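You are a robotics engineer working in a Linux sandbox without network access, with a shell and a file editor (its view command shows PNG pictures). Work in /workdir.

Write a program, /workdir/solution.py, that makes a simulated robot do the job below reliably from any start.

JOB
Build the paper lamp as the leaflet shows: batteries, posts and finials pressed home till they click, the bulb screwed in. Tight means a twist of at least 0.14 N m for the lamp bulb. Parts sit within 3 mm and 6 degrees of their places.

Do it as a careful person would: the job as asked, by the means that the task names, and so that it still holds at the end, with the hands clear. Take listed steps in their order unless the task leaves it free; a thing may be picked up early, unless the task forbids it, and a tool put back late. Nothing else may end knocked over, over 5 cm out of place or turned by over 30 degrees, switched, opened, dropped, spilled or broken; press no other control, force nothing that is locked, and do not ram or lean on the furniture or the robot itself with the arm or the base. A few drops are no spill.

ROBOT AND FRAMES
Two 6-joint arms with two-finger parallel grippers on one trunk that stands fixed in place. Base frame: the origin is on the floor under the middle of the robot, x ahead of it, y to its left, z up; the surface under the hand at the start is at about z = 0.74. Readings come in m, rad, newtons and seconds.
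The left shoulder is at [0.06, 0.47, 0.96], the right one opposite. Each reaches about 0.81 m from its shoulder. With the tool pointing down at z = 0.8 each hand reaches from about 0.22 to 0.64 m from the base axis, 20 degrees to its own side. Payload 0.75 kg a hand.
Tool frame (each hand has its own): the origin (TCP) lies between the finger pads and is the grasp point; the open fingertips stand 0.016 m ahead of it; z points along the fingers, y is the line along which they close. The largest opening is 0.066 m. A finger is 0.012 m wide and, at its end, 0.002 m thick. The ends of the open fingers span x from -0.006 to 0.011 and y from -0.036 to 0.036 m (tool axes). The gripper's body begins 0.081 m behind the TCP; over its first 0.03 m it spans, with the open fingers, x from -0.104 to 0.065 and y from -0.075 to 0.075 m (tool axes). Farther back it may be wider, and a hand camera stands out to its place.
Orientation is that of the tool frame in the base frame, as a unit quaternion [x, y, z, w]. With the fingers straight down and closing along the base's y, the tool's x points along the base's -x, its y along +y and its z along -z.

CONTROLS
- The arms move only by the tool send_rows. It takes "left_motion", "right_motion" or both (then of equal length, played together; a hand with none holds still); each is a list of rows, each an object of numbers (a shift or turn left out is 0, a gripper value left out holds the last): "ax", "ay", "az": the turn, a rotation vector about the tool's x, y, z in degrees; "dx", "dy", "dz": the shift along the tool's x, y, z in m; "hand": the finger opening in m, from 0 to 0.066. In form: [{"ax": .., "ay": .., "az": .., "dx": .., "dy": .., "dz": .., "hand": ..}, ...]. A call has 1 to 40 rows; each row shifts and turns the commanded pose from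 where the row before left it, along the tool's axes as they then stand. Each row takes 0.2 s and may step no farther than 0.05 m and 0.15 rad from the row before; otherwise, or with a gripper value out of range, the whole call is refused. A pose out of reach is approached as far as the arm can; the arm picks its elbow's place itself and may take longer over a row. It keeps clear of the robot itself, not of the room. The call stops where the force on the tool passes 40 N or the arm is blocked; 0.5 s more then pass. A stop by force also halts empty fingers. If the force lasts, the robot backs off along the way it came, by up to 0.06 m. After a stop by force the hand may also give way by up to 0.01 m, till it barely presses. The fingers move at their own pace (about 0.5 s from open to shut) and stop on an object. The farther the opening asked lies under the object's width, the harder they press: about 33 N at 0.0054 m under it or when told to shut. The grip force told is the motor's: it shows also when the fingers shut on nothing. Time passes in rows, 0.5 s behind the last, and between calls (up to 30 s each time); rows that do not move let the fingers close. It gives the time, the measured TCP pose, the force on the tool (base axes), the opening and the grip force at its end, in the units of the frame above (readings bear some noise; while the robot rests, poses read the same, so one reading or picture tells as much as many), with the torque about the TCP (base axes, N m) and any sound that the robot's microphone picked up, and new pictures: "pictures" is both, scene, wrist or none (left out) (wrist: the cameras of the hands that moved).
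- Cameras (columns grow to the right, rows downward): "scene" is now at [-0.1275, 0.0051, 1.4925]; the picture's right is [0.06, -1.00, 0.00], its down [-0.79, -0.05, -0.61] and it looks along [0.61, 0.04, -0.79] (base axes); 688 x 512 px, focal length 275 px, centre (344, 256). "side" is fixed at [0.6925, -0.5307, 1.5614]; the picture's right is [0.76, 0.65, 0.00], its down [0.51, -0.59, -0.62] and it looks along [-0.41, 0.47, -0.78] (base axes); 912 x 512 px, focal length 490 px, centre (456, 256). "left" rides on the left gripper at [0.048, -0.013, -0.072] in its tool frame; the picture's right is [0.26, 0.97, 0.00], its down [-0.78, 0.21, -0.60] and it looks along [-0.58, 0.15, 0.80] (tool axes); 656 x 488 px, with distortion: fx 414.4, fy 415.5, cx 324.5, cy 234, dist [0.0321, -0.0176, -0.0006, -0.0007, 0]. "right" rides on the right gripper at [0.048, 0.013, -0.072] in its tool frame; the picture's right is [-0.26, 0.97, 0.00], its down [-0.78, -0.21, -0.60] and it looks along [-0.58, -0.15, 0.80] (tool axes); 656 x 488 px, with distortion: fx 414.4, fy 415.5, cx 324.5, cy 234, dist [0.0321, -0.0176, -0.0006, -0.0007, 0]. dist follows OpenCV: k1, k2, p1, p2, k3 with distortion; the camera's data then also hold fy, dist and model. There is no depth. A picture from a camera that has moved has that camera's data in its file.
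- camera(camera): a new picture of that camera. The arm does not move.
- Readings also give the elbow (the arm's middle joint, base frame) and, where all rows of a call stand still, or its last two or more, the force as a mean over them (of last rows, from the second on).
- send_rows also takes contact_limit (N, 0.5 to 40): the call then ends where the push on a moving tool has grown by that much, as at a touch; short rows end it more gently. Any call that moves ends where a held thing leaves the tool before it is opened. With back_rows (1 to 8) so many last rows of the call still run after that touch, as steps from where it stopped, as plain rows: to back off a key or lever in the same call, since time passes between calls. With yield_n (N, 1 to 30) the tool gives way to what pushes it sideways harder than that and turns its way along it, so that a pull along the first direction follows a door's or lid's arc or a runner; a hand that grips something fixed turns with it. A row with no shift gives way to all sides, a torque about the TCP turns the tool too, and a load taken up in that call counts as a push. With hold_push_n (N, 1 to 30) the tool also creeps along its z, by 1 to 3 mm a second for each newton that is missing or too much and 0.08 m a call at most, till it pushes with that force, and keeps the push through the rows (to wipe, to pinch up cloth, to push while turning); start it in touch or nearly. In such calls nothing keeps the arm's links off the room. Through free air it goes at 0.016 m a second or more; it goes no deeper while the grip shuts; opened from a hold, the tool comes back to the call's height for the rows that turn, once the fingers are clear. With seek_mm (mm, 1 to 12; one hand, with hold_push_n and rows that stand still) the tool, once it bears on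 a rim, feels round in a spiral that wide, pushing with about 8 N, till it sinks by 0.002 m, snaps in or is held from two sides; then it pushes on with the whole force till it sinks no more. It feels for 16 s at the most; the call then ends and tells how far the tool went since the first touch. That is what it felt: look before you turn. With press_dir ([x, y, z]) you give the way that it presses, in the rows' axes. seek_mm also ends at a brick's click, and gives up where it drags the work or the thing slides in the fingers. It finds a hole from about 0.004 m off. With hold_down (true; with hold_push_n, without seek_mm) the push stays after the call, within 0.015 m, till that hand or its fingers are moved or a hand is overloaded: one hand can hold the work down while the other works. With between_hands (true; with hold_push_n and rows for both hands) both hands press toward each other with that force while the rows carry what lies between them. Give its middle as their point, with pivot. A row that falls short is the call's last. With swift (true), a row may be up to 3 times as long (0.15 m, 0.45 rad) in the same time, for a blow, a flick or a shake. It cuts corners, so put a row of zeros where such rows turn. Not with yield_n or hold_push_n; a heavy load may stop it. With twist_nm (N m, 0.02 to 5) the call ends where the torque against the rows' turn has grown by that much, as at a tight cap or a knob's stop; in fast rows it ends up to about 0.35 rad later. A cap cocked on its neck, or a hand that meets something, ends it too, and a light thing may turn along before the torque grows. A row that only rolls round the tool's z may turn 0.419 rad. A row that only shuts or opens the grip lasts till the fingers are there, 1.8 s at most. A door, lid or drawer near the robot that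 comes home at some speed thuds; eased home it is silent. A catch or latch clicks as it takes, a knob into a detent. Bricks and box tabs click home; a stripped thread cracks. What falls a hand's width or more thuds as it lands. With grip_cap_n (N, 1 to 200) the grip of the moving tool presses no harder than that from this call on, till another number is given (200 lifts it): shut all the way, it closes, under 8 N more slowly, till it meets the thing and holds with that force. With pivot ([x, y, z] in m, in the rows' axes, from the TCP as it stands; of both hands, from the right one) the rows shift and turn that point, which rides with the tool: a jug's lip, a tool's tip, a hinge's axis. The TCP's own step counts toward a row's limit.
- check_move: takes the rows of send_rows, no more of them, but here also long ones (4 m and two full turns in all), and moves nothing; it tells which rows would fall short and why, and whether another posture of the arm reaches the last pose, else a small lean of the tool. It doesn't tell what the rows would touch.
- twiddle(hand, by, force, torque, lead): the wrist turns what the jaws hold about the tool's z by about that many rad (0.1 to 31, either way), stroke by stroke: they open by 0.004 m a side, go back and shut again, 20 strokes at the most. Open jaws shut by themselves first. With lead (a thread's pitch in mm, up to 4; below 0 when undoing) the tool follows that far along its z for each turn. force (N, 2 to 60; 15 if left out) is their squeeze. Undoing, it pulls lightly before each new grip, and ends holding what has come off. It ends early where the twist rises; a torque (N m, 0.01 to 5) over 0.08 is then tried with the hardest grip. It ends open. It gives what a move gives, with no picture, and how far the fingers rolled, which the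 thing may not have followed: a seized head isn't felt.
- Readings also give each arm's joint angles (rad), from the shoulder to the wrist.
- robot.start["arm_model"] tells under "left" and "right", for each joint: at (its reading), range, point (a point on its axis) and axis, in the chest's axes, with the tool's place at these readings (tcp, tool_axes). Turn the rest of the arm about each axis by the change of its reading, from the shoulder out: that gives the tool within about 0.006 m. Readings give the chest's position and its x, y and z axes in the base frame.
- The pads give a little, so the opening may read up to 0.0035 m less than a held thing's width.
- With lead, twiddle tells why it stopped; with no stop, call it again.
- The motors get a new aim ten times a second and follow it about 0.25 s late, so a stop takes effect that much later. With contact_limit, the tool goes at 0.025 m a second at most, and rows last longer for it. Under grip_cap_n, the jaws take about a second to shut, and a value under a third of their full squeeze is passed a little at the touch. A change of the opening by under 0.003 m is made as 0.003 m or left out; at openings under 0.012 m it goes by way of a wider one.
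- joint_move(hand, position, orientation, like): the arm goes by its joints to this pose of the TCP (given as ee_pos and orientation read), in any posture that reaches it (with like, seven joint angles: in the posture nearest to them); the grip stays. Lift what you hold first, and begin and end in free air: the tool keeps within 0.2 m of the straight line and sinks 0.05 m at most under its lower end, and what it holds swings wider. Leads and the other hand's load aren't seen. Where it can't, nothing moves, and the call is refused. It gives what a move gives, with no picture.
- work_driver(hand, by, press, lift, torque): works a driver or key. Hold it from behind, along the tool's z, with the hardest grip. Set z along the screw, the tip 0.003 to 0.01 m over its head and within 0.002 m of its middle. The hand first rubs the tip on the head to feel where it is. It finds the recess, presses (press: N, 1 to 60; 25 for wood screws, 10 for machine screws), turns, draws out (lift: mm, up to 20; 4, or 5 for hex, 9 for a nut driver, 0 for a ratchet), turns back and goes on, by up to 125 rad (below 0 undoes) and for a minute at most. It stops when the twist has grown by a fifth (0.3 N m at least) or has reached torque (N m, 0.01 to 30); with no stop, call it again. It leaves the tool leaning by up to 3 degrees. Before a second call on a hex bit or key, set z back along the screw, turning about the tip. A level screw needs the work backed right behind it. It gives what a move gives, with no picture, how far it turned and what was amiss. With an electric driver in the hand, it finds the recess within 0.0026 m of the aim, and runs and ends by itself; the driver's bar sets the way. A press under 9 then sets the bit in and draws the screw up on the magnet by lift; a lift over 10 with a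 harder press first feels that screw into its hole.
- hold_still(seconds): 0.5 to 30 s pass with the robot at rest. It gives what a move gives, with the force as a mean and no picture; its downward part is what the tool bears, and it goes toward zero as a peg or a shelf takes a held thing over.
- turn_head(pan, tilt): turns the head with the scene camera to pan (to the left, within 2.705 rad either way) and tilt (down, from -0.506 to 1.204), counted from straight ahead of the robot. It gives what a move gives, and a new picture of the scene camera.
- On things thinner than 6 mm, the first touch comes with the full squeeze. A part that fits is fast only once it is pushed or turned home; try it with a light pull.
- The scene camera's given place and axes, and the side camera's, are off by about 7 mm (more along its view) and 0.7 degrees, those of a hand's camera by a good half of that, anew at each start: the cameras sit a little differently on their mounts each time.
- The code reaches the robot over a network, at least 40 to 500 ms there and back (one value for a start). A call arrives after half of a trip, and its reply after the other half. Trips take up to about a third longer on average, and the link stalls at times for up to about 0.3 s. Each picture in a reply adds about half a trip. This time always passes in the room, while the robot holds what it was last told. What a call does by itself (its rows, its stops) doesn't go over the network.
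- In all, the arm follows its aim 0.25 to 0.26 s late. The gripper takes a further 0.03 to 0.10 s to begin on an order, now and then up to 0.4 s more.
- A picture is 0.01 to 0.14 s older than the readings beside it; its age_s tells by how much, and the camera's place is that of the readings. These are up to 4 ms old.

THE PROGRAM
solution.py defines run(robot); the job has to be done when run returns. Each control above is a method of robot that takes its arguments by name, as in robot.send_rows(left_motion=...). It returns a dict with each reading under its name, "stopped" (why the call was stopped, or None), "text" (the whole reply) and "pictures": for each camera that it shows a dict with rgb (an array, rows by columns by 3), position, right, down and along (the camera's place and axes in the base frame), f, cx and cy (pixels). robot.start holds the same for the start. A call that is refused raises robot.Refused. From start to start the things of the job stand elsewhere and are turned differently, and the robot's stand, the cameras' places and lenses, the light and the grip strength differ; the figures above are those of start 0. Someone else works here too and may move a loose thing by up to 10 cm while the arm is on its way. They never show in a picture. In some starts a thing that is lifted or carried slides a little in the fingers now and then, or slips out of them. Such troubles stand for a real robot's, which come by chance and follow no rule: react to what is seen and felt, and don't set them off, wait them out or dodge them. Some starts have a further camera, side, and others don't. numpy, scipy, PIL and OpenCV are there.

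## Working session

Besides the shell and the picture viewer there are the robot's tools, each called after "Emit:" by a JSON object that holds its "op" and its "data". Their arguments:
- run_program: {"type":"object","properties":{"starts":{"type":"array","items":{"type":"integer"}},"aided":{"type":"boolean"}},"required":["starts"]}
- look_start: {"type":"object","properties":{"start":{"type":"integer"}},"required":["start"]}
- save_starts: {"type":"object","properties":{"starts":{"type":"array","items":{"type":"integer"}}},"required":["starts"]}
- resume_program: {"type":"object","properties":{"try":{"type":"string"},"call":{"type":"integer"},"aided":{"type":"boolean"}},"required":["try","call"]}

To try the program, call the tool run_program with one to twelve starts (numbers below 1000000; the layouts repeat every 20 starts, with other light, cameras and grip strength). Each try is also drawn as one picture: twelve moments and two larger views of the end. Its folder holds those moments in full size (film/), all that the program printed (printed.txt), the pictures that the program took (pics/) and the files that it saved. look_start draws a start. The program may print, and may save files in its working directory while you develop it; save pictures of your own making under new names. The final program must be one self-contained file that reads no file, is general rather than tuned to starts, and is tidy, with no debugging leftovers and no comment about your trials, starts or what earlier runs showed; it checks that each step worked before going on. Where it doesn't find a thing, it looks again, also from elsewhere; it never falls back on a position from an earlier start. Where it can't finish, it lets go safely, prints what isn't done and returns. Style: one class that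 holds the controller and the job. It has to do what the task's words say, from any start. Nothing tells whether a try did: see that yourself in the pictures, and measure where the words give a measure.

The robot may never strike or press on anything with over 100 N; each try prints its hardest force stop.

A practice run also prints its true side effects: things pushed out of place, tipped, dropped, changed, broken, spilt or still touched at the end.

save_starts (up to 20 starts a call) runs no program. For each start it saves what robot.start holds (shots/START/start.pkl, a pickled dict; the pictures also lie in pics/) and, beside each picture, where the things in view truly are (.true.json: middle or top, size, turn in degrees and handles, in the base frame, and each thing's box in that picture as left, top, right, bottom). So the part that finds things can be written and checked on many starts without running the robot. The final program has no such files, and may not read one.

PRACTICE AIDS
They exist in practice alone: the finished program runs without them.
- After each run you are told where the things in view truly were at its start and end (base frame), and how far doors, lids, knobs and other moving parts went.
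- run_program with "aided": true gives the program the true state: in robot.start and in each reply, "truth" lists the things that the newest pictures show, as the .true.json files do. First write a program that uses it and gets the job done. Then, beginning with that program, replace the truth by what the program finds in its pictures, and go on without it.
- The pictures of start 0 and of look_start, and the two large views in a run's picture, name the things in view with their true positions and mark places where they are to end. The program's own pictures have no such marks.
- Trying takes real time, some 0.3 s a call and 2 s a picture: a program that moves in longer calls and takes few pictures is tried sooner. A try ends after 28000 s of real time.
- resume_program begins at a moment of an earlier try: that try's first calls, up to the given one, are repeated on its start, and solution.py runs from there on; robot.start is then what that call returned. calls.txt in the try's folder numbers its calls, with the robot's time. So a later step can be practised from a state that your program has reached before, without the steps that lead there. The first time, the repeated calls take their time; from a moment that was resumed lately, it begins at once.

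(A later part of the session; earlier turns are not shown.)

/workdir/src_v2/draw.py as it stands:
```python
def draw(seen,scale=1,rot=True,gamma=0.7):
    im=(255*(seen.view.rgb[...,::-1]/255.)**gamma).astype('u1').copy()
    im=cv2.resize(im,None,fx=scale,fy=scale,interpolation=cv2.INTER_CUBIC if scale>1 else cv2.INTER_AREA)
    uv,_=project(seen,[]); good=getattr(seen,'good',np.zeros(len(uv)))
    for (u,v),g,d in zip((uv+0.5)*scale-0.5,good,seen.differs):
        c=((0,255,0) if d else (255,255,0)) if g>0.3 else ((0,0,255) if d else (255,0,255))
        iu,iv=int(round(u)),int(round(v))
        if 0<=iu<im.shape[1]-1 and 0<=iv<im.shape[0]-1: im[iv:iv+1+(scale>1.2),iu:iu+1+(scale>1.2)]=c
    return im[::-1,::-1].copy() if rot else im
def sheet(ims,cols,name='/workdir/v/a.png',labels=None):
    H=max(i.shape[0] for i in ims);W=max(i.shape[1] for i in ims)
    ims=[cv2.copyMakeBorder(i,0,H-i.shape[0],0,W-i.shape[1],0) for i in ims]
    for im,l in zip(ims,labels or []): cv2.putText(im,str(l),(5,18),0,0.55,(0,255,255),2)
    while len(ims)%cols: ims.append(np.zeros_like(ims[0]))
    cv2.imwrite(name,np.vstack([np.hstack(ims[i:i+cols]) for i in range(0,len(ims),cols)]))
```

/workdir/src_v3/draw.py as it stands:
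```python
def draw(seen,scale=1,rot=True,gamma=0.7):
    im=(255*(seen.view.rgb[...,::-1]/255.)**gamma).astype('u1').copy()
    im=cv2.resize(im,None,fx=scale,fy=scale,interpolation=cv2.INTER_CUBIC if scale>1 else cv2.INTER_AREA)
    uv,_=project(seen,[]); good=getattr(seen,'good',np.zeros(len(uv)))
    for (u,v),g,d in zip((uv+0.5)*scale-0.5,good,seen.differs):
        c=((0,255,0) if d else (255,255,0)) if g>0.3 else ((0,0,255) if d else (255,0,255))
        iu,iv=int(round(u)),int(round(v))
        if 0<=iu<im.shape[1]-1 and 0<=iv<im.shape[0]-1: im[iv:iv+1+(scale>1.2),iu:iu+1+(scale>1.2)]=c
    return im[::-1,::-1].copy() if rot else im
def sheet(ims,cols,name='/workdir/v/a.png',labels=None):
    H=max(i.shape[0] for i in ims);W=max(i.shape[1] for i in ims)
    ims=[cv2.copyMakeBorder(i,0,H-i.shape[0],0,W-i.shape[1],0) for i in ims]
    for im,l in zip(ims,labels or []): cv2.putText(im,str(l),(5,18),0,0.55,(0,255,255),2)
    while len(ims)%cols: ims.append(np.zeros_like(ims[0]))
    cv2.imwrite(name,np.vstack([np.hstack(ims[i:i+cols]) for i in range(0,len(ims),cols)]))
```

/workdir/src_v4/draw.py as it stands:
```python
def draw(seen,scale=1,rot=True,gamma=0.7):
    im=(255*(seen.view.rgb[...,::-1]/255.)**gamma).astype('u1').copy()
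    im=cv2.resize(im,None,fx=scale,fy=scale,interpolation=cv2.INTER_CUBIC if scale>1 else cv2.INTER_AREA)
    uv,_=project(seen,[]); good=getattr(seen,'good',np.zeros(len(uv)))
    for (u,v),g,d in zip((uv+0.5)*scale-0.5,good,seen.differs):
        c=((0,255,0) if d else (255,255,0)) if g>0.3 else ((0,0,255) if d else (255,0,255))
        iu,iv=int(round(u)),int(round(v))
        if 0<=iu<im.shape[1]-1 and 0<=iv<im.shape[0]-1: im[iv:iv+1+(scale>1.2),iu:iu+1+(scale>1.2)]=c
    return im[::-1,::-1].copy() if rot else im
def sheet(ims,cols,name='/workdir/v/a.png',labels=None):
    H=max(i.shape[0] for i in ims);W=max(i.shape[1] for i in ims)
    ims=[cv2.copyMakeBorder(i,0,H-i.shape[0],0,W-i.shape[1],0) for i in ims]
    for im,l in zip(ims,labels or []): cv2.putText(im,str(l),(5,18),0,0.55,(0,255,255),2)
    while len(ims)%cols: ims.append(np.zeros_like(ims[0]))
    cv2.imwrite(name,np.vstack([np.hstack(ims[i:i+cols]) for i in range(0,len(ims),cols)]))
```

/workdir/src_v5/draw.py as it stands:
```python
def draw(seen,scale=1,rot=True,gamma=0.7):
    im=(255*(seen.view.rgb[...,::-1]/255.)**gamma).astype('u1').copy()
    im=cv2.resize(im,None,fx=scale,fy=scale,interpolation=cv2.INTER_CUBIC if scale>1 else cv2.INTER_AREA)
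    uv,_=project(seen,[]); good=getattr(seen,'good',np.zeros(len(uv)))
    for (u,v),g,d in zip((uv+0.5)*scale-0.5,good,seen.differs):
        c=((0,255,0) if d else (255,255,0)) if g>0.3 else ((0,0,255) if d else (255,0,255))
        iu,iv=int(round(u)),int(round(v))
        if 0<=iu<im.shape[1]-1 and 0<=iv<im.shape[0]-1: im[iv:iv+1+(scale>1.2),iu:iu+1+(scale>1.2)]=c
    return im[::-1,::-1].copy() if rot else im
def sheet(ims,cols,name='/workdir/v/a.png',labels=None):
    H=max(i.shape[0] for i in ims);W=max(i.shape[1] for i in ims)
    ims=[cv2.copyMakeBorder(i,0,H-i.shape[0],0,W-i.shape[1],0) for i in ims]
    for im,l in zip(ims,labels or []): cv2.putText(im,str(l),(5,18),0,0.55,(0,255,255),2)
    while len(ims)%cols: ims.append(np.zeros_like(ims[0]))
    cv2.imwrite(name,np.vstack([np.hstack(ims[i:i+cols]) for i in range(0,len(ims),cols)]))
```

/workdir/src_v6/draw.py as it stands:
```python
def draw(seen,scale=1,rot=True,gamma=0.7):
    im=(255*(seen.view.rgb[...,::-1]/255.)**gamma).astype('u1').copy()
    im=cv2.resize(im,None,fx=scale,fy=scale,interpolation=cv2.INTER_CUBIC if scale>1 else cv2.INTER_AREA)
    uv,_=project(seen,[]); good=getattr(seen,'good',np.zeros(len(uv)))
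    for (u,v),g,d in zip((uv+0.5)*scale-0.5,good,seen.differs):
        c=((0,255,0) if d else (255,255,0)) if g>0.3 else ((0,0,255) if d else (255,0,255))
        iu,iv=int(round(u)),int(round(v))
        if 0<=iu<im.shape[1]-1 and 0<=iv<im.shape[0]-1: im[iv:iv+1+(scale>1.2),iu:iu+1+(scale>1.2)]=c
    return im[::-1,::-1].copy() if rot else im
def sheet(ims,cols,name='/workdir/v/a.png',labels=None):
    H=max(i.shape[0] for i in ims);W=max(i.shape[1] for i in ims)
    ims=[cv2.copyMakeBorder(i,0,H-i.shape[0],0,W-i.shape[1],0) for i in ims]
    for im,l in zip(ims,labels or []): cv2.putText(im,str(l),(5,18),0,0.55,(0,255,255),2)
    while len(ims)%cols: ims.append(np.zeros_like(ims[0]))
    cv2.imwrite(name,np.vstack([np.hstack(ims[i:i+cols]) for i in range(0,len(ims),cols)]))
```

```bash
cd /workdir && awk -F'[][ ]' '$2>=185 && $2<=385' runs/022_start218/dev.txt | cut -c1-200 | grep -v "^\[.*REPLY" | head -150
```

```text
[188 292] see 53 l [-0.1, 0.2, -0.1, -0.3, -0.2, 0.0] r [0.1, -0.3, -0.1, 0.7, -0.1, -0.4] 0.86/974 battery 0.74/89 [0.6, 0.6, 1.8, -3.1, 0.8, -0.1]
[188 292] rival 0.7436 89.97 0.7455 92.68 [  0.6  -0.1   0.2  -4.9 -17.7  -8.2]
[188 292] CHECKPOINT 188 call 188
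[188 292] misfit battery [-0.4  0.   0.2] [ 6. 18.  8.]
[188 292] DONE battery
[188 292] CHECKPOINT 188 call 188
[188 292] TAKE bulb [-0.1559  0.1205  0.0191] left z [ 0.9854  0.     -0.17  ] at [0.002  0.     0.0487] put_in 2.973
[192 305] see 54 l [0.1, -0.1, 0.0, -0.2, -0.3, -0.0] 0.76/456 bulb 0.73/76 [-0.1, -0.4, -0.2, -3.1, 9.2, -2.2]
[194 306] see 55 l [0.1, 0.0, -0.0, -0.1, 0.1, -0.2] 0.72/310 bulb 0.58/84 [1.0, -0.4, 0.2, -7.7, -13.0, -9.3]
[195 308] at part left [-0.2556 -0.4135 -0.0102]
[196 309] closed 0.0384
[197 310] lift 0.015 [-0.2238  0.7333 13.6649] [-0.9, 1.0, -9.0]
[198 312] lift 0.03 [-0.1665  0.9569 28.1228] [0.1, 1.2, -9.4]
[199 312] see 56 l [0.1, -0.0, 0.3, -0.2, 0.1, -0.1] 0.65/298 bulb 0.47/90 [0.6, -2.9, -0.1, -63.6, -19.2, -3.7]
[199 312] rival 0.4672 90.8 0.5234 90.25 [  1.4   2.9   0.2  63.7 -24.1   2.3]
[199 312] CHECKPOINT 199 call 199
[199 312] ease 0.3893
[199 312] STEP put_in left 1.452 0
[206 333] see 57 l [0.5, 0.2, 0.4, -1.7, 0.5, -0.5] r [0.3, -0.4, -0.2, 1.7, -0.1, -0.1] 0.63/821 bulb 0.29/166 [-0.8, -0.4, -0.4, -7.7, 4.3, 1.1]
[206 333] rival 0.2934 166.4 0.2719 183.7 [-2.4  0.4  0.1  7.6 48.7  2.5]
[206 333] rival 0.2934 166.4 0.2722 185 [-3.5  0.4  0.4  7.5 76.9  4.4]
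[206 333] rival 0.2934 166.4 0.2974 184.2 [ -9.9   0.3   2.    7.1 221.4  14.1]
[206 333] rival 0.2934 166.4 0.3626 170.7 [  24.     0.1    6.5    9.1 -523.   -36.2]
[206 333] rival 0.2934 166.4 0.08257 136 [-35.9   1.   -8.8   5.8 626.4  41.6]
[206 333] rival 0.2934 166.4 0.2108 176 [  27.4   -0.3   10.7    9.5 -841.1  -57.7]
[206 333] rival 0.2934 166.4 0.1158 143.9 [ -51.8   -2.1   33.8    1.9 1547.   104. ]
[206 333] rival 0.2934 166.4 0.1866 163.5 [   68.8    -3.7    60.8    10.3 -1547.5  -105.3]
[206 333] base share 0.7237 316.7
[206 333] misfit bulb [-4.5 -1.9 34. ] [-9. 17.  3.]
[209 336] see 58 l [0.1, -0.0, 0.2, -0.4, 0.3, -0.4] r [0.0, -0.1, -0.1, 0.6, -0.3, -0.1] 0.60/845 bulb 0.28/162 [0.2, -0.1, 0.1, -2.1, -4.4, 2.2]
[209 336] rival 0.2843 162.6 0.08363 127.8 [-9.7  0.7 -7.6  2.   1.5 -2.4]
[209 336] rival 0.2843 162.6 0.2103 123.9 [-20.6   0.5  -6.1   1.8 207.8  12.6]
[209 336] rival 0.2843 162.6 0.1828 137.8 [-36.5   0.3  -2.    1.3 701.8  48.5]
[209 336] rival 0.2843 162.6 0.2546 125.7 [  22.5    0.8   -9.9    2.5 -477.6  -37.1]
[209 336] rival 0.2843 162.6 0.1467 149.1 [-34.5   0.1   0.5   1.2 784.2  54.5]
[209 336] rival 0.2843 162.6 0.1671 133.1 [  25.1    0.6   -7.6    2.6 -600.   -45.9]
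[209 336] rival 0.2843 162.6 0.09327 120.1 [ -59.3   -1.9   27.2    0.  1577.7  112.5]
[209 336] rival 0.2843 162.6 0.08652 117.6 [   37.9    -1.7    23.6     3.2 -1486.4  -109.8]
[209 336] misfit bulb [-2.1 -1.5 21.4] [-6.  2. 11.]
[212 338] see 59 l [0.0, 0.0, 0.1, -0.1, 0.1, -0.6] r [0.0, -0.1, -0.0, 0.2, -0.2, -0.0] 0.61/849 bulb 0.29/164 [0.2, -0.1, 0.1, -1.8, -3.1, 0.8]
[212 338] rival 0.2946 164.8 0.1357 124.8 [-12.6   0.7  -7.9   1.8  35.1   1.5]
[212 338] rival 0.2946 164.8 0.2203 124 [-20.2   0.6  -7.3   1.9 175.1  12. ]
[212 338] rival 0.2946 164.8 0.1649 138 [-39.9   0.1  -0.3   2.3 778.4  56.9]
[212 338] rival 0.2946 164.8 0.05374 98.67 [   2.8    1.7  -22.     1.6 -199.9  -15.9]
[212 338] rival 0.2946 164.8 0.1313 155 [-39.2  -0.2   3.9   2.3 888.6  65.2]
[212 338] rival 0.2946 164.8 0.2188 126.5 [  21.1    0.8   -9.7    1.4 -489.9  -37.5]
[212 338] rival 0.2946 164.8 0.109 122.9 [ -58.9   -1.4   20.4    2.5 1352.4   99.8]
[212 338] rival 0.2946 164.8 0.1063 115.7 [   37.     -1.9    25.6     0.3 -1513.7  -113.6]
[212 338] misfit bulb [-0.7 -2.5 21. ] [-5.  0. 11.]
[215 342] see 60 l [-0.0, 0.1, 0.1, -0.3, 0.0, -0.2] r [0.1, -0.0, 0.0, -0.2, -0.1, -0.0] 0.61/859 bulb 0.29/154 [0.8, -0.0, 0.0, -0.9, -13.5, -1.1]
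[215 342] rival 0.2872 154.2 0.1555 104.2 [ -7.3   1.  -12.3   1.   28.2   2.2]
[215 342] rival 0.2872 154.2 0.1546 107.4 [-10.1   1.  -12.8   1.  100.4   7.7]
[215 342] rival 0.2872 154.2 0.1788 134.4 [-13.1   0.7  -8.3   1.3 302.6  23. ]
[215 342] rival 0.2872 154.2 0.1362 113.6 [  13.6    0.7   -9.     0.2 -571.1  -43.2]
[215 342] rival 0.2872 154.2 0.1898 156.7 [ -47.7   -0.7   11.     2.1 1008.6   76.4]
[215 342] rival 0.2872 154.2 0.1789 156.2 [   41.7    -0.9    11.2    -0.5 -1075.8   -81.4]
[215 342] rival 0.2872 154.2 0.169 156.8 [ -48.8   -3.1   41.8    2.8 1719.7  130.4]
[215 342] rival 0.2872 154.2 0.1118 137.3 [   52.3    -1.3    17.1    -0.9 -1336.4  -101.2]
[215 342] misfit bulb [-0.1  1.  14.3] [  2. -19.  18.]
[216 345] pressed 5 [4.6, -4.6, 8.3] [0.14, 0.02, 0.34] False
[219 346] see 61 l [0.0, -0.1, -0.0, 0.2, 0.1, -0.1] r [-0.0, -0.0, 0.0, 0.0, -0.3, -0.1] 0.64/872 bulb 0.29/158 [0.4, -0.1, 0.0, -0.7, -7.9, 0.3]
[219 346] rival 0.2886 158.1 0.1127 99.62 [ -5.6   1.  -11.8   0.7   5.8  -0.5]
[219 346] rival 0.2886 158.1 0.1518 108.8 [ -8.6   1.1 -13.6   0.8  89.9   6. ]
[219 346] rival 0.2886 158.1 0.178 118 [ -9.8   1.1 -12.9   1.1 235.9  17.2]
[219 346] rival 0.2886 158.1 0.08794 90.27 [  16.1    1.   -12.7   -0.1 -467.3  -36.7]
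[219 346] rival 0.2886 158.1 0.1915 154.6 [ -49.1   -0.8   12.2    2.3 1034.4   78.4]
[219 346] rival 0.2886 158.1 0.1919 158.3 [   41.1    -1.     11.7    -1.3 -1085.1   -83.9]
[219 346] rival 0.2886 158.1 0.1678 163 [ -47.6   -3.3   44.3    3.3 1763.9  134.4]
[219 346] rival 0.2886 158.1 0.1249 141.8 [   45.6    -0.4     5.     -1.1 -1033.8   -79.9]
[219 346] misfit bulb [-0.9  0.6 14. ] [  4. -29.  21.]
[219 346] RETRY
[222 348] see 62 l [-0.1, 0.0, 0.1, -0.2, 0.1, -0.2] r [-0.0, 0.0, 0.0, -0.0, -0.1, 0.0] 0.61/832 bulb 0.28/162 [0.3, -0.0, 0.1, -0.3, -6.9, -0.3]
[222 348] rival 0.2795 162.7 0.1329 131.8 [-12.8   0.5  -6.6   0.3  33.    2.3]
[222 348] rival 0.2795 162.7 0.2383 132.6 [-17.1   0.5  -6.6   0.6 130.3   9.8]
[222 348] rival 0.2795 162.7 0.152 137.8 [-35.7   0.3  -2.4   1.8 695.9  53.4]
[222 348] rival 0.2795 162.7 0.1894 135.6 [  24.7    0.5   -7.5   -1.  -572.3  -44.3]
[222 348] rival 0.2795 162.7 0.1616 164.4 [-37.1  -0.3   4.6   2.3 926.4  71.2]
[222 348] rival 0.2795 162.7 0.1719 142.2 [  26.4    0.4   -5.7   -1.2 -630.3  -48.8]
[222 348] rival 0.2795 162.7 0.1539 156 [ -52.1   -3.8   50.6    4.4 1938.4  149.1]
[222 348] rival 0.2795 162.7 0.1142 119.3 [   39.     -2.4    29.9    -3.4 -1600.6  -123.5]
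[222 348] misfit bulb [-2.5 -1.2 20.7] [  3. -37.  20.]
[225 350] see 63 l [0.0, -0.0, 0.1, -0.1, 0.2, -0.2] r [-0.0, 0.0, 0.0, 0.1, -0.1, -0.1] 0.61/834 bulb 0.30/164 [0.1, -0.0, -0.0, -0.7, -3.6, 0.5]
[225 350] rival 0.2979 164.3 0.2302 179.4 [-0.8  0.  -0.   0.7 18.6  0.7]
[225 350] rival 0.2979 164.3 0.2117 132.7 [-18.7   0.6  -6.2   1.1 167.2  12.2]
[225 350] rival 0.2979 164.3 0.1922 140.7 [-35.5   0.2  -1.1   2.6 710.3  54.3]
[225 350] rival 0.2979 164.3 0.211 129.2 [  22.     0.7   -9.7   -0.7 -492.1  -38.8]
[225 350] rival 0.2979 164.3 0.1461 152 [-37.8  -0.    2.    2.9 860.2  66. ]
[225 350] rival 0.2979 164.3 0.2024 132.7 [  23.6    0.6   -8.2   -0.8 -547.3  -43.1]
[225 350] rival 0.2979 164.3 0.09446 158.1 [ -48.2   -0.9   14.4    3.9 1197.8   92.1]
[225 350] rival 0.2979 164.3 0.09051 114.6 [   36.9    -1.7    21.3    -3.4 -1448.4  -112.8]
[225 350] misfit bulb [-1.6 -1.9 21.8] [ 0. -4. 23.]
[228 353] see 64 l [-0.0, 0.0, -0.0, -0.1, 0.2, -0.3] r [-0.0, -0.0, 0.0, 0.1, -0.2, -0.0] 0.62/861 bulb 0.30/162 [0.2, -0.0, -0.0, -0.4, -3.7, 0.4]
[228 353] rival 0.3033 162.6 0.1874 123.5 [-14.8   0.6  -6.9   0.6  80.2   5.6]
[228 353] rival 0.3033 162.6 0.2447 131.1 [-21.5   0.5  -5.6   1.2 223.7  16.8]
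[228 353] misfit bulb [-1.3 -1.3 20.5] [-1. -3. 20.]
[231 356] see 65 l [0.1, 0.0, -0.0, 0.1, 0.0, 0.0] r [0.0, 0.0, -0.1, -0.1, -0.0, 0.0] 0.63/858 bulb 0.32/153 [0.7, 0.0, -0.1, -0.1, -15.2, -0.5]
[231 356] rival 0.3195 153.7 0.252 125.8 [  1.7   0.7  -8.9  -0.  -12.8  -1.7]
[231 356] rival 0.3195 153.7 0.1505 109.7 [ -9.2   1.  -13.    0.6 125.7   9.1]
[231 356] misfit bulb [ 0.2  1.3 14.5] [  4. -20.  25.]
[232 358] pressed 5 [10.0, -7.5, 7.0] [0.25, -0.05, 0.16] False
[235 359] see 66 l [-0.1, 0.1, 0.1, -0.2, -0.1, -0.2] r [0.0, 0.0, -0.0, 0.0, -0.1, -0.1] 0.63/860 bulb 0.31/156 [0.7, 0.0, 0.1, 0.0, -13.8, -0.3]
[235 359] rival 0.3087 156.3 0.2293 128 [  2.    0.7  -9.   -0.1 -15.1  -2. ]
[235 359] rival 0.3087 156.3 0.2619 133.3 [-19.6   0.5  -5.    0.9 202.4  15. ]
[235 359] misfit bulb [-0.1  0.9 14.2] [  4. -35.  29.]
[235 359] RETRY
[238 361] see 67 l [-0.0, 0.0, 0.0, -0.1, 0.1, -0.2] r [-0.0, -0.0, 0.0, 0.0, -0.0, -0.0] 0.61/848 bulb 0.30/159 [0.5, -0.0, -0.1, -0.2, -13.0, 0.1]
[238 361] rival 0.2989 159.7 0.1801 128.1 [ -0.5   0.9 -11.8   0.3  25.3   0.9]
[238 361] rival 0.2989 159.7 0.2243 130.2 [-19.7   0.5  -5.3   1.2 192.5  14. ]
[238 361] rival 0.2989 159.7 0.1265 138.2 [-36.7   0.3  -0.5   4.3 718.2  55.2]
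[238 361] rival 0.2989 159.7 0.2568 129 [  20.6    0.8  -11.3   -2.5 -447.5  -36.1]
[238 361] rival 0.2989 159.7 0.1597 156.2 [-37.5  -0.    3.4   5.2 854.3  65.8]
[238 361] rival 0.2989 159.7 0.1783 133.9 [  23.     0.5   -8.3   -3.  -533.7  -42.8]
[238 361] rival 0.2989 159.7 0.08727 147.6 [ -50.2   -0.6   12.1    6.8 1136.2   87.9]
[238 361] rival 0.2989 159.7 0.09341 118.1 [   39.4    -2.5    29.     -8.9 -1550.6  -122.1]
[238 361] misfit bulb [ 0.   0.3 20. ] [  5. -44.  27.]
[241 363] see 68 l [0.0, -0.0, 0.1, 0.1, 0.1, -0.4] r [-0.0, -0.1, -0.0, 0.3, -0.1, -0.0] 0.62/840 bulb 0.36/158 [0.2, -0.0, -0.0, 0.0, -6.4, 1.1]
[241 363] rival 0.3635 158.1 0.3583 158.7 [  0.9  -0.   -0.1  -0.2 -20.3  -3.2]
[241 363] rival 0.3635 158.1 0.3525 160.8 [  1.    0.   -0.1  -0.2 -22.3  -3.4]
[241 363] misfit bulb [ 0.7 -2.1 21.8] [-1. -8. 31.]
[244 365] see 69 l [0.1, 0.0, 0.1, -0.2, 0.2, -0.4] r [-0.0, -0.1, -0.0, 0.2, -0.1, 0.0] 0.62/863 bulb 0.34/159 [0.1, -0.0, -0.0, -0.2, -3.6, 0.1]
[244 365] rival 0.3432 159.2 0.3413 157.8 [  0.9   0.   -0.   -0.1 -21.   -2. ]
[244 365] rival 0.3432 159.2 0.1892 125.7 [-23.2   0.7  -6.5   2.2 253.1  19.4]
[244 365] misfit bulb [-0.5 -2.2 20.3] [ 0.  6. 28.]
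[247 368] see 70 l [0.0, 0.1, 0.0, -0.0, 0.2, -0.1] r [-0.0, -0.1, -0.0, 0.1, -0.1, 0.1] 0.61/870 bulb 0.32/152 [0.2, -0.0, -0.0, -0.1, -6.6, 0.4]
[247 368] rival 0.3224 152.3 0.2315 130 [  1.9   0.7  -9.1  -0.1 -14.   -2. ]
[247 368] rival 0.3224 152.3 0.2316 130.4 [ 1.3  0.7 -9.2 -0.  -4.7 -1.3]
[247 368] misfit bulb [-0.9  1.  14.6] [  1. -14.  38.]
[248 370] pressed 5 [8.2, -5.5, 5.6] [-0.43, -0.14, -0.09] False
[251 371] see 71 l [-0.1, 0.0, -0.0, 0.2, 0.0, -0.2] r [0.0, -0.0, -0.0, 0.1, -0.1, -0.0] 0.62/855 bulb 0.34/155 [-0.0, -0.0, -0.0, -0.2, -1.6, 0.9]
[251 371] rival 0.3397 155.1 0.262 131.3 [  4.2   0.7  -8.6  -0.2 -38.2  -4. ]
[251 371] rival 0.3397 155.1 0.2296 132.7 [ 2.   0.7 -8.9  0.2 -0.9 -1.1]
[251 371] misfit bulb [-2.6 -0.2 13.9] [ -1. -15.  39.]
[251 371] RETRY
[254 373] see 72 l [0.1, 0.1, 0.1, -0.5, 0.1, -0.3] r [-0.0, -0.0, 0.0, 0.0, 0.1, 0.0] 0.62/842 bulb 0.35/157 [0.1, 0.0, -0.0, -0.1, -2.3, 0.5]
[254 373] rival 0.3451 157.3 0.2169 134.6 [  5.1   0.8 -11.   -0.3 -29.9  -3. ]
[254 373] rival 0.3451 157.3 0.2237 135.3 [  4.9   0.9 -11.4  -0.2 -20.6  -2.3]
[254 373] misfit bulb [-5.2 -2.  20.3] [ -4. -15.  43.]
[257 375] see 73 l [0.0, -0.0, 0.0, 0.3, -0.0, -0.2] r [0.0, -0.0, 0.0, 0.1, 0.0, 0.0] 0.62/849 bulb 0.34/157 [0.0, 0.0, -0.0, 0.2, -1.4, 0.4]
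[257 375] rival 0.3396 157 0.1968 127.5 [  2.4   0.9 -11.8  -0.5 -22.9  -2.3]
[257 375] rival 0.3396 157 0.2239 120.8 [  4.7   1.  -13.4  -1.  -70.8  -6.1]
[257 375] misfit bulb [-2.9 -1.9 20.2] [-7.  3. 43.]
[260 377] see 74 l [-0.0, 0.0, 0.1, -0.1, 0.0, -0.2] r [-0.0, 0.0, 0.0, -0.0, 0.0, 0.0] 0.59/862 bulb 0.32/154 [-0.1, 0.0, -0.0, 0.5, 1.1, 0.6]
[260 377] rival 0.3238 154.2 0.2143 130.1 [  2.4   0.8 -10.6  -0.9 -30.9  -3. ]
[260 377] rival 0.3238 154.2 0.2522 119.7 [   8.     0.8  -11.9   -2.4 -155.5  -12.7]
[260 377] misfit bulb [-2.8 -2.9 18.5] [-5. 13. 44.]
[263 380] see 75 l [-0.1, 0.1, 0.1, -0.2, 0.1, -0.3] r [-0.0, -0.0, 0.0, 0.0, -0.1, -0.0] 0.59/833 bulb 0.35/152 [-0.2, 0.0, 0.0, 0.2, 4.4, 0.7]
[263 380] rival 0.3522 152.6 0.3485 152.2 [-0.  -0.   0.  -0.1  0.7 -0.3]
[263 380] rival 0.3522 152.6 0.1775 121.1 [-22.8   0.7  -6.2   2.8 250.6  19.1]
[263 380] misfit bulb [ 0.9 -0.1 14.5] [ 0. -3. 50.]
[264 383] pressed 5 [3.6, -2.2, 5.3] [-0.32, -0.14, 0.0] False
```

```bash
cd /workdir && cat tools/ocrop.py; python3 tools/ocrop.py 3 0 0.62 022_start218:55:l 022_start218:56:l 022_start218:57:l 022_start218:57:r 022_start218:60:l 022_start218:60:r
```

```text
# ocrop.py cols size zoom run:shot:hand[:du:dv] ... (overlays)
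import sys,cv2,numpy as np
exec(open('/workdir/src/draw.py').read())
cols=int(sys.argv[1]); S=int(sys.argv[2]); Z=float(sys.argv[3]); ims=[]; labs=[]
for a in sys.argv[4:]:
    p=a.split(':'); h={'l':'left','r':'right'}[p[2]]
    im=cv2.imread(f'/workdir/runs/{p[0]}/see{int(p[1]):03d}_{h}.jpg'); du,dv=(int(p[3]),int(p[4])) if len(p)>3 else (0,0)
    im=cv2.getRectSubPix(im,(int(S*1.5),int(S*1.5)),(1.5*(331+du),1.5*(254+dv))) if S else im
    ims.append(cv2.resize(im,None,fx=Z/1.5,fy=Z/1.5,interpolation=cv2.INTER_CUBIC if Z>1.5 else cv2.INTER_AREA)); labs.append(a[4:])
sheet(ims,cols,labels=labs)
```

View /workdir/v/a.png

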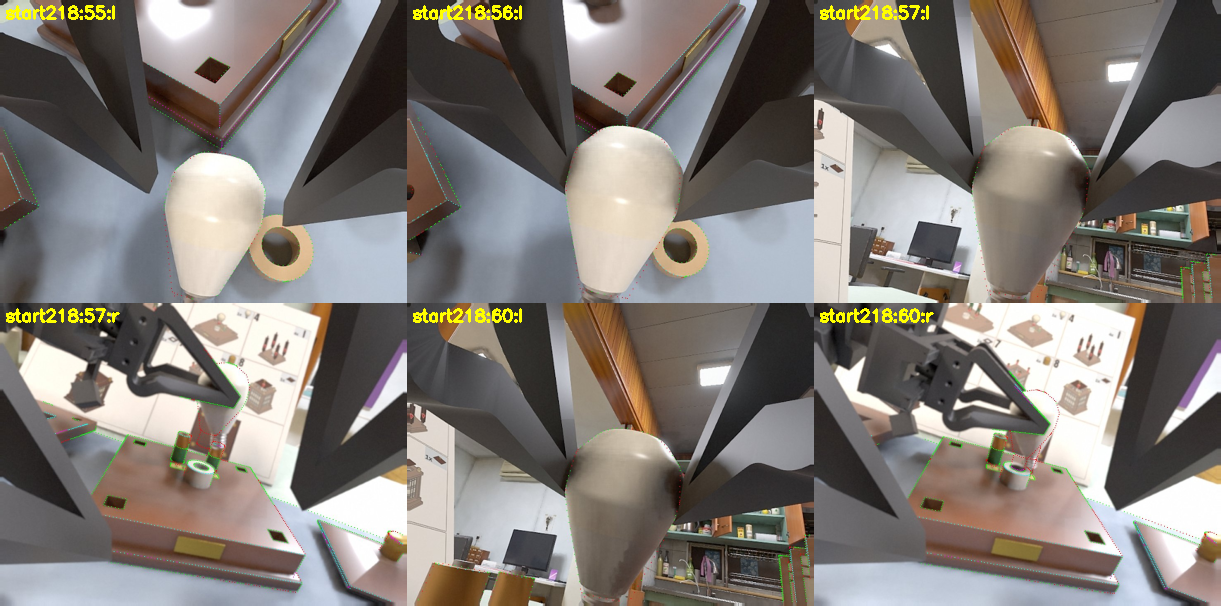

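```bash
cd /workdir && python3 tools/ocrop.py 3 200 2 022_start218:57:r:0:-60 022_start218:60:r:0:-40 022_start218:75:r:0:-40 022_start218:56:l:-20:140 022_start218:57:l:20:140  022_start218:55:l:0:140; awk -F'[][ ]' '$2>=283 && $2<=420' runs/022_start218/dev.txt | cut -c1-200 | grep -E "STEP|TAKE|SETB|JUMP|DONE|see .*bulb" | tail -32
```

```text
[315 422] see 90 l [-0.1, 0.1, 0.0, 0.0, -0.1, 0.0] r [0.1, 0.0, -0.1, 0.2, -0.1, -0.1] 0.65/984 bulb 0.34/150 [0.1, 0.0, 0.0, 0.3, -1.7, -0.2]
[318 424] see 91 l [0.1, -0.0, 0.1, -0.0, 0.0, 0.1] r [0.0, 0.0, -0.1, -0.0, -0.1, 0.0] 0.69/989 bulb 0.34/157 [0.1, 0.0, -0.0, 0.2, -1.8, -0.3]
[321 425] see 92 l [-0.1, -0.0, 0.0, 0.2, 0.0, -0.0] r [0.0, 0.1, -0.0, 0.1, -0.2, -0.1] 0.68/997 bulb 0.33/154 [0.0, -0.0, -0.0, 0.1, -1.0, -0.3]
[324 427] see 93 l [0.0, 0.1, -0.0, -0.2, 0.1, -0.1] r [0.1, -0.1, 0.0, 0.3, 0.1, 0.2] 0.68/1006 bulb 0.33/152 [-0.0, 0.0, 0.0, 0.4, -0.6, -0.4]
[327 430] see 94 l [0.1, 0.0, 0.0, 0.1, 0.1, -0.2] r [0.0, -0.1, -0.0, 0.1, 0.1, 0.2] 0.65/981 bulb 0.34/151 [0.1, 0.0, -0.0, 0.3, -3.5, -0.5]
[330 432] see 95 l [-0.1, 0.0, -0.0, -0.0, -0.0, 0.1] r [0.0, -0.0, -0.0, 0.2, -0.1, 0.1] 0.66/952 bulb 0.34/159 [0.1, -0.0, 0.0, 0.1, -1.8, -0.2]
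[333 434] see 96 l [-0.2, 0.1, -0.0, -0.0, -0.0, -0.1] r [0.0, -0.0, -0.0, 0.2, -0.1, 0.1] 0.68/967 bulb 0.31/157 [0.1, 0.0, 0.0, 0.5, -2.1, -0.3]
[336 435] see 97 l [0.1, 0.0, 0.1, -0.2, 0.2, 0.0] r [0.0, -0.0, -0.0, 0.0, -0.1, 0.1] 0.69/983 bulb 0.33/155 [0.0, 0.0, -0.0, 0.5, -1.0, -0.4]
[339 439] see 98 l [0.1, 0.1, 0.1, -0.2, -0.0, -0.1] r [-0.0, 0.1, -0.1, 0.0, -0.2, -0.2] 0.66/981 bulb 0.34/148 [0.1, 0.0, -0.0, 0.3, -3.2, -0.5]
[343 442] see 99 l [0.1, -0.0, 0.0, 0.4, 0.1, 0.2] r [-0.0, -0.0, -0.1, 0.1, -0.2, -0.1] 0.66/990 bulb 0.34/151 [0.5, -0.0, 0.1, -0.1, -9.0, -1.1]
[346 444] see 100 l [-0.1, 0.1, 0.1, -0.1, -0.1, -0.1] r [0.1, 0.0, 0.0, -0.2, 0.1, 0.1] 0.68/992 bulb 0.32/154 [-0.1, 0.0, -0.1, 0.0, -1.1, -0.3]
[349 446] see 101 l [-0.1, 0.1, -0.0, -0.1, 0.2, -0.2] r [0.1, 0.0, 0.0, 0.0, -0.1, -0.0] 0.69/1000 bulb 0.35/157 [0.1, -0.0, -0.1, -0.3, -2.4, -0.1]
[352 449] see 102 l [-0.0, 0.0, -0.1, 0.2, -0.3, 0.1] r [0.0, 0.0, -0.0, 0.0, 0.0, -0.1] 0.67/977 bulb 0.36/152 [-0.0, -0.0, 0.0, -0.2, 0.6, -0.1]
[355 451] see 103 l [0.1, -0.0, 0.1, -0.1, 0.0, 0.1] r [-0.1, 0.0, -0.1, -0.0, -0.3, -0.1] 0.68/932 bulb 0.35/154 [0.1, -0.0, 0.0, -0.2, -0.2, 0.1]
[355 451] SETBACK the bulb does not go in
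[355 451] STEP lay_down left -0.3911 
[359 467] see 104 l [0.3, 0.9, 0.3, -1.1, -0.4, -0.7] 0.76/389 bulb 0.50/91 [0.4, 0.1, -0.1, -0.9, -7.1, -0.7]
[365 474] see 105 l [0.1, 0.3, 0.1, -0.3, -0.7, -0.1] 0.76/417 bulb 0.88/75 [0.2, 5.8, 2.0, 63.7, -1.6, -17.4]
[365 474] TAKE bulb [0.0919 0.3841 0.0058] left z [ 0.7566 -0.2027 -0.6216] at [ 0.0015 -0.0004  0.0478] put_in 4.944
[368 481] see 106 l [0.5, 0.3, -0.5, 0.1, -0.1, -1.6] 0.84/306 bulb 0.86/79 [-0.2, 0.0, -0.2, 1.1, -7.0, -4.3]
[370 483] see 107 l [0.1, 0.2, -0.0, -0.1, -0.0, 0.0] 0.80/172 bulb 0.73/86 [0.6, -0.2, -0.5, -1.9, -6.0, 1.9]
[375 488] see 108 l [0.1, 0.0, -0.1, 0.2, -0.2, -0.2] 0.70/182 bulb 0.52/93 [-1.5, 0.2, -1.9, -8.2, 2.3, -1.6]
[375 488] STEP put_in left 2.267 0
[381 499] see 109 l [-0.2, 0.5, -0.0, -1.0, -0.3, 1.5] r [0.1, -0.3, -0.4, 1.0, 0.1, 0.2] 0.79/1306 bulb 0.45/172 [-0.6, 0.2, 0.1, 4.5, 13.7, 3.6]
[384 502] see 110 l [-0.0, 0.3, 0.1, 0.1, 0.1, 0.4] r [0.1, 0.1, -0.1, -0.0, -0.3, 0.2] 0.79/1268 bulb 0.46/164 [-0.1, 0.0, -0.1, 0.8, 1.6, 2.1]
[387 504] see 111 l [0.1, 0.1, 0.1, 0.2, -0.0, 0.2] r [0.0, 0.0, -0.1, 0.1, -0.2, 0.2] 0.78/1273 bulb 0.46/163 [-0.1, 0.0, -0.0, 0.5, 1.7, 1.6]
[390 507] see 112 l [0.0, 0.2, -0.0, 0.3, -0.3, 0.3] r [0.0, -0.0, -0.0, 0.2, -0.1, 0.1] 0.78/1245 bulb 0.48/154 [-0.5, 0.1, -0.1, 2.1, 7.9, 0.4]
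[394 510] see 113 l [0.1, 0.1, 0.1, 0.4, -0.3, 0.1] r [0.0, -0.0, -0.1, 0.2, -0.2, 0.0] 0.78/1248 bulb 0.47/152 [-0.0, 0.0, -0.1, 0.5, 1.8, 0.0]
[401 529] see 114 r [-0.2, -0.7, -0.2, 0.6, -0.9, -0.4] 0.80/634 bulb 0.88/85 [-0.3, -0.1, 1.9, 6.3, -4.6, 0.1]
[403 531] see 115 r [0.1, -0.2, 0.2, -0.2, -0.1, -0.1] 0.80/630 bulb 0.86/92 [0.3, 0.3, -0.1, 3.6, -2.6, 0.0]
[410 543] see 116 r [0.0, -0.5, 0.1, 0.6, -0.4, 0.4] 0.72/582 base 0.76/114 [-2.0, -0.3, 0.0, 0.0, -0.0, -6.3] bulb 0.64/98 [0.1, 0.1, 0.4, 1.5, -0.8, 0.4]
[419 557] see 117 r [-0.0, -0.3, 0.1, 0.5, -0.3, 0.4] 0.72/520 base 0.77/121 [-0.6, 0.0, 0.0, 0.0, -0.0, -0.7] bulb 0.70/98 [0.0, 0.1, 0.0, 1.0, 0.6, 0.4]
```

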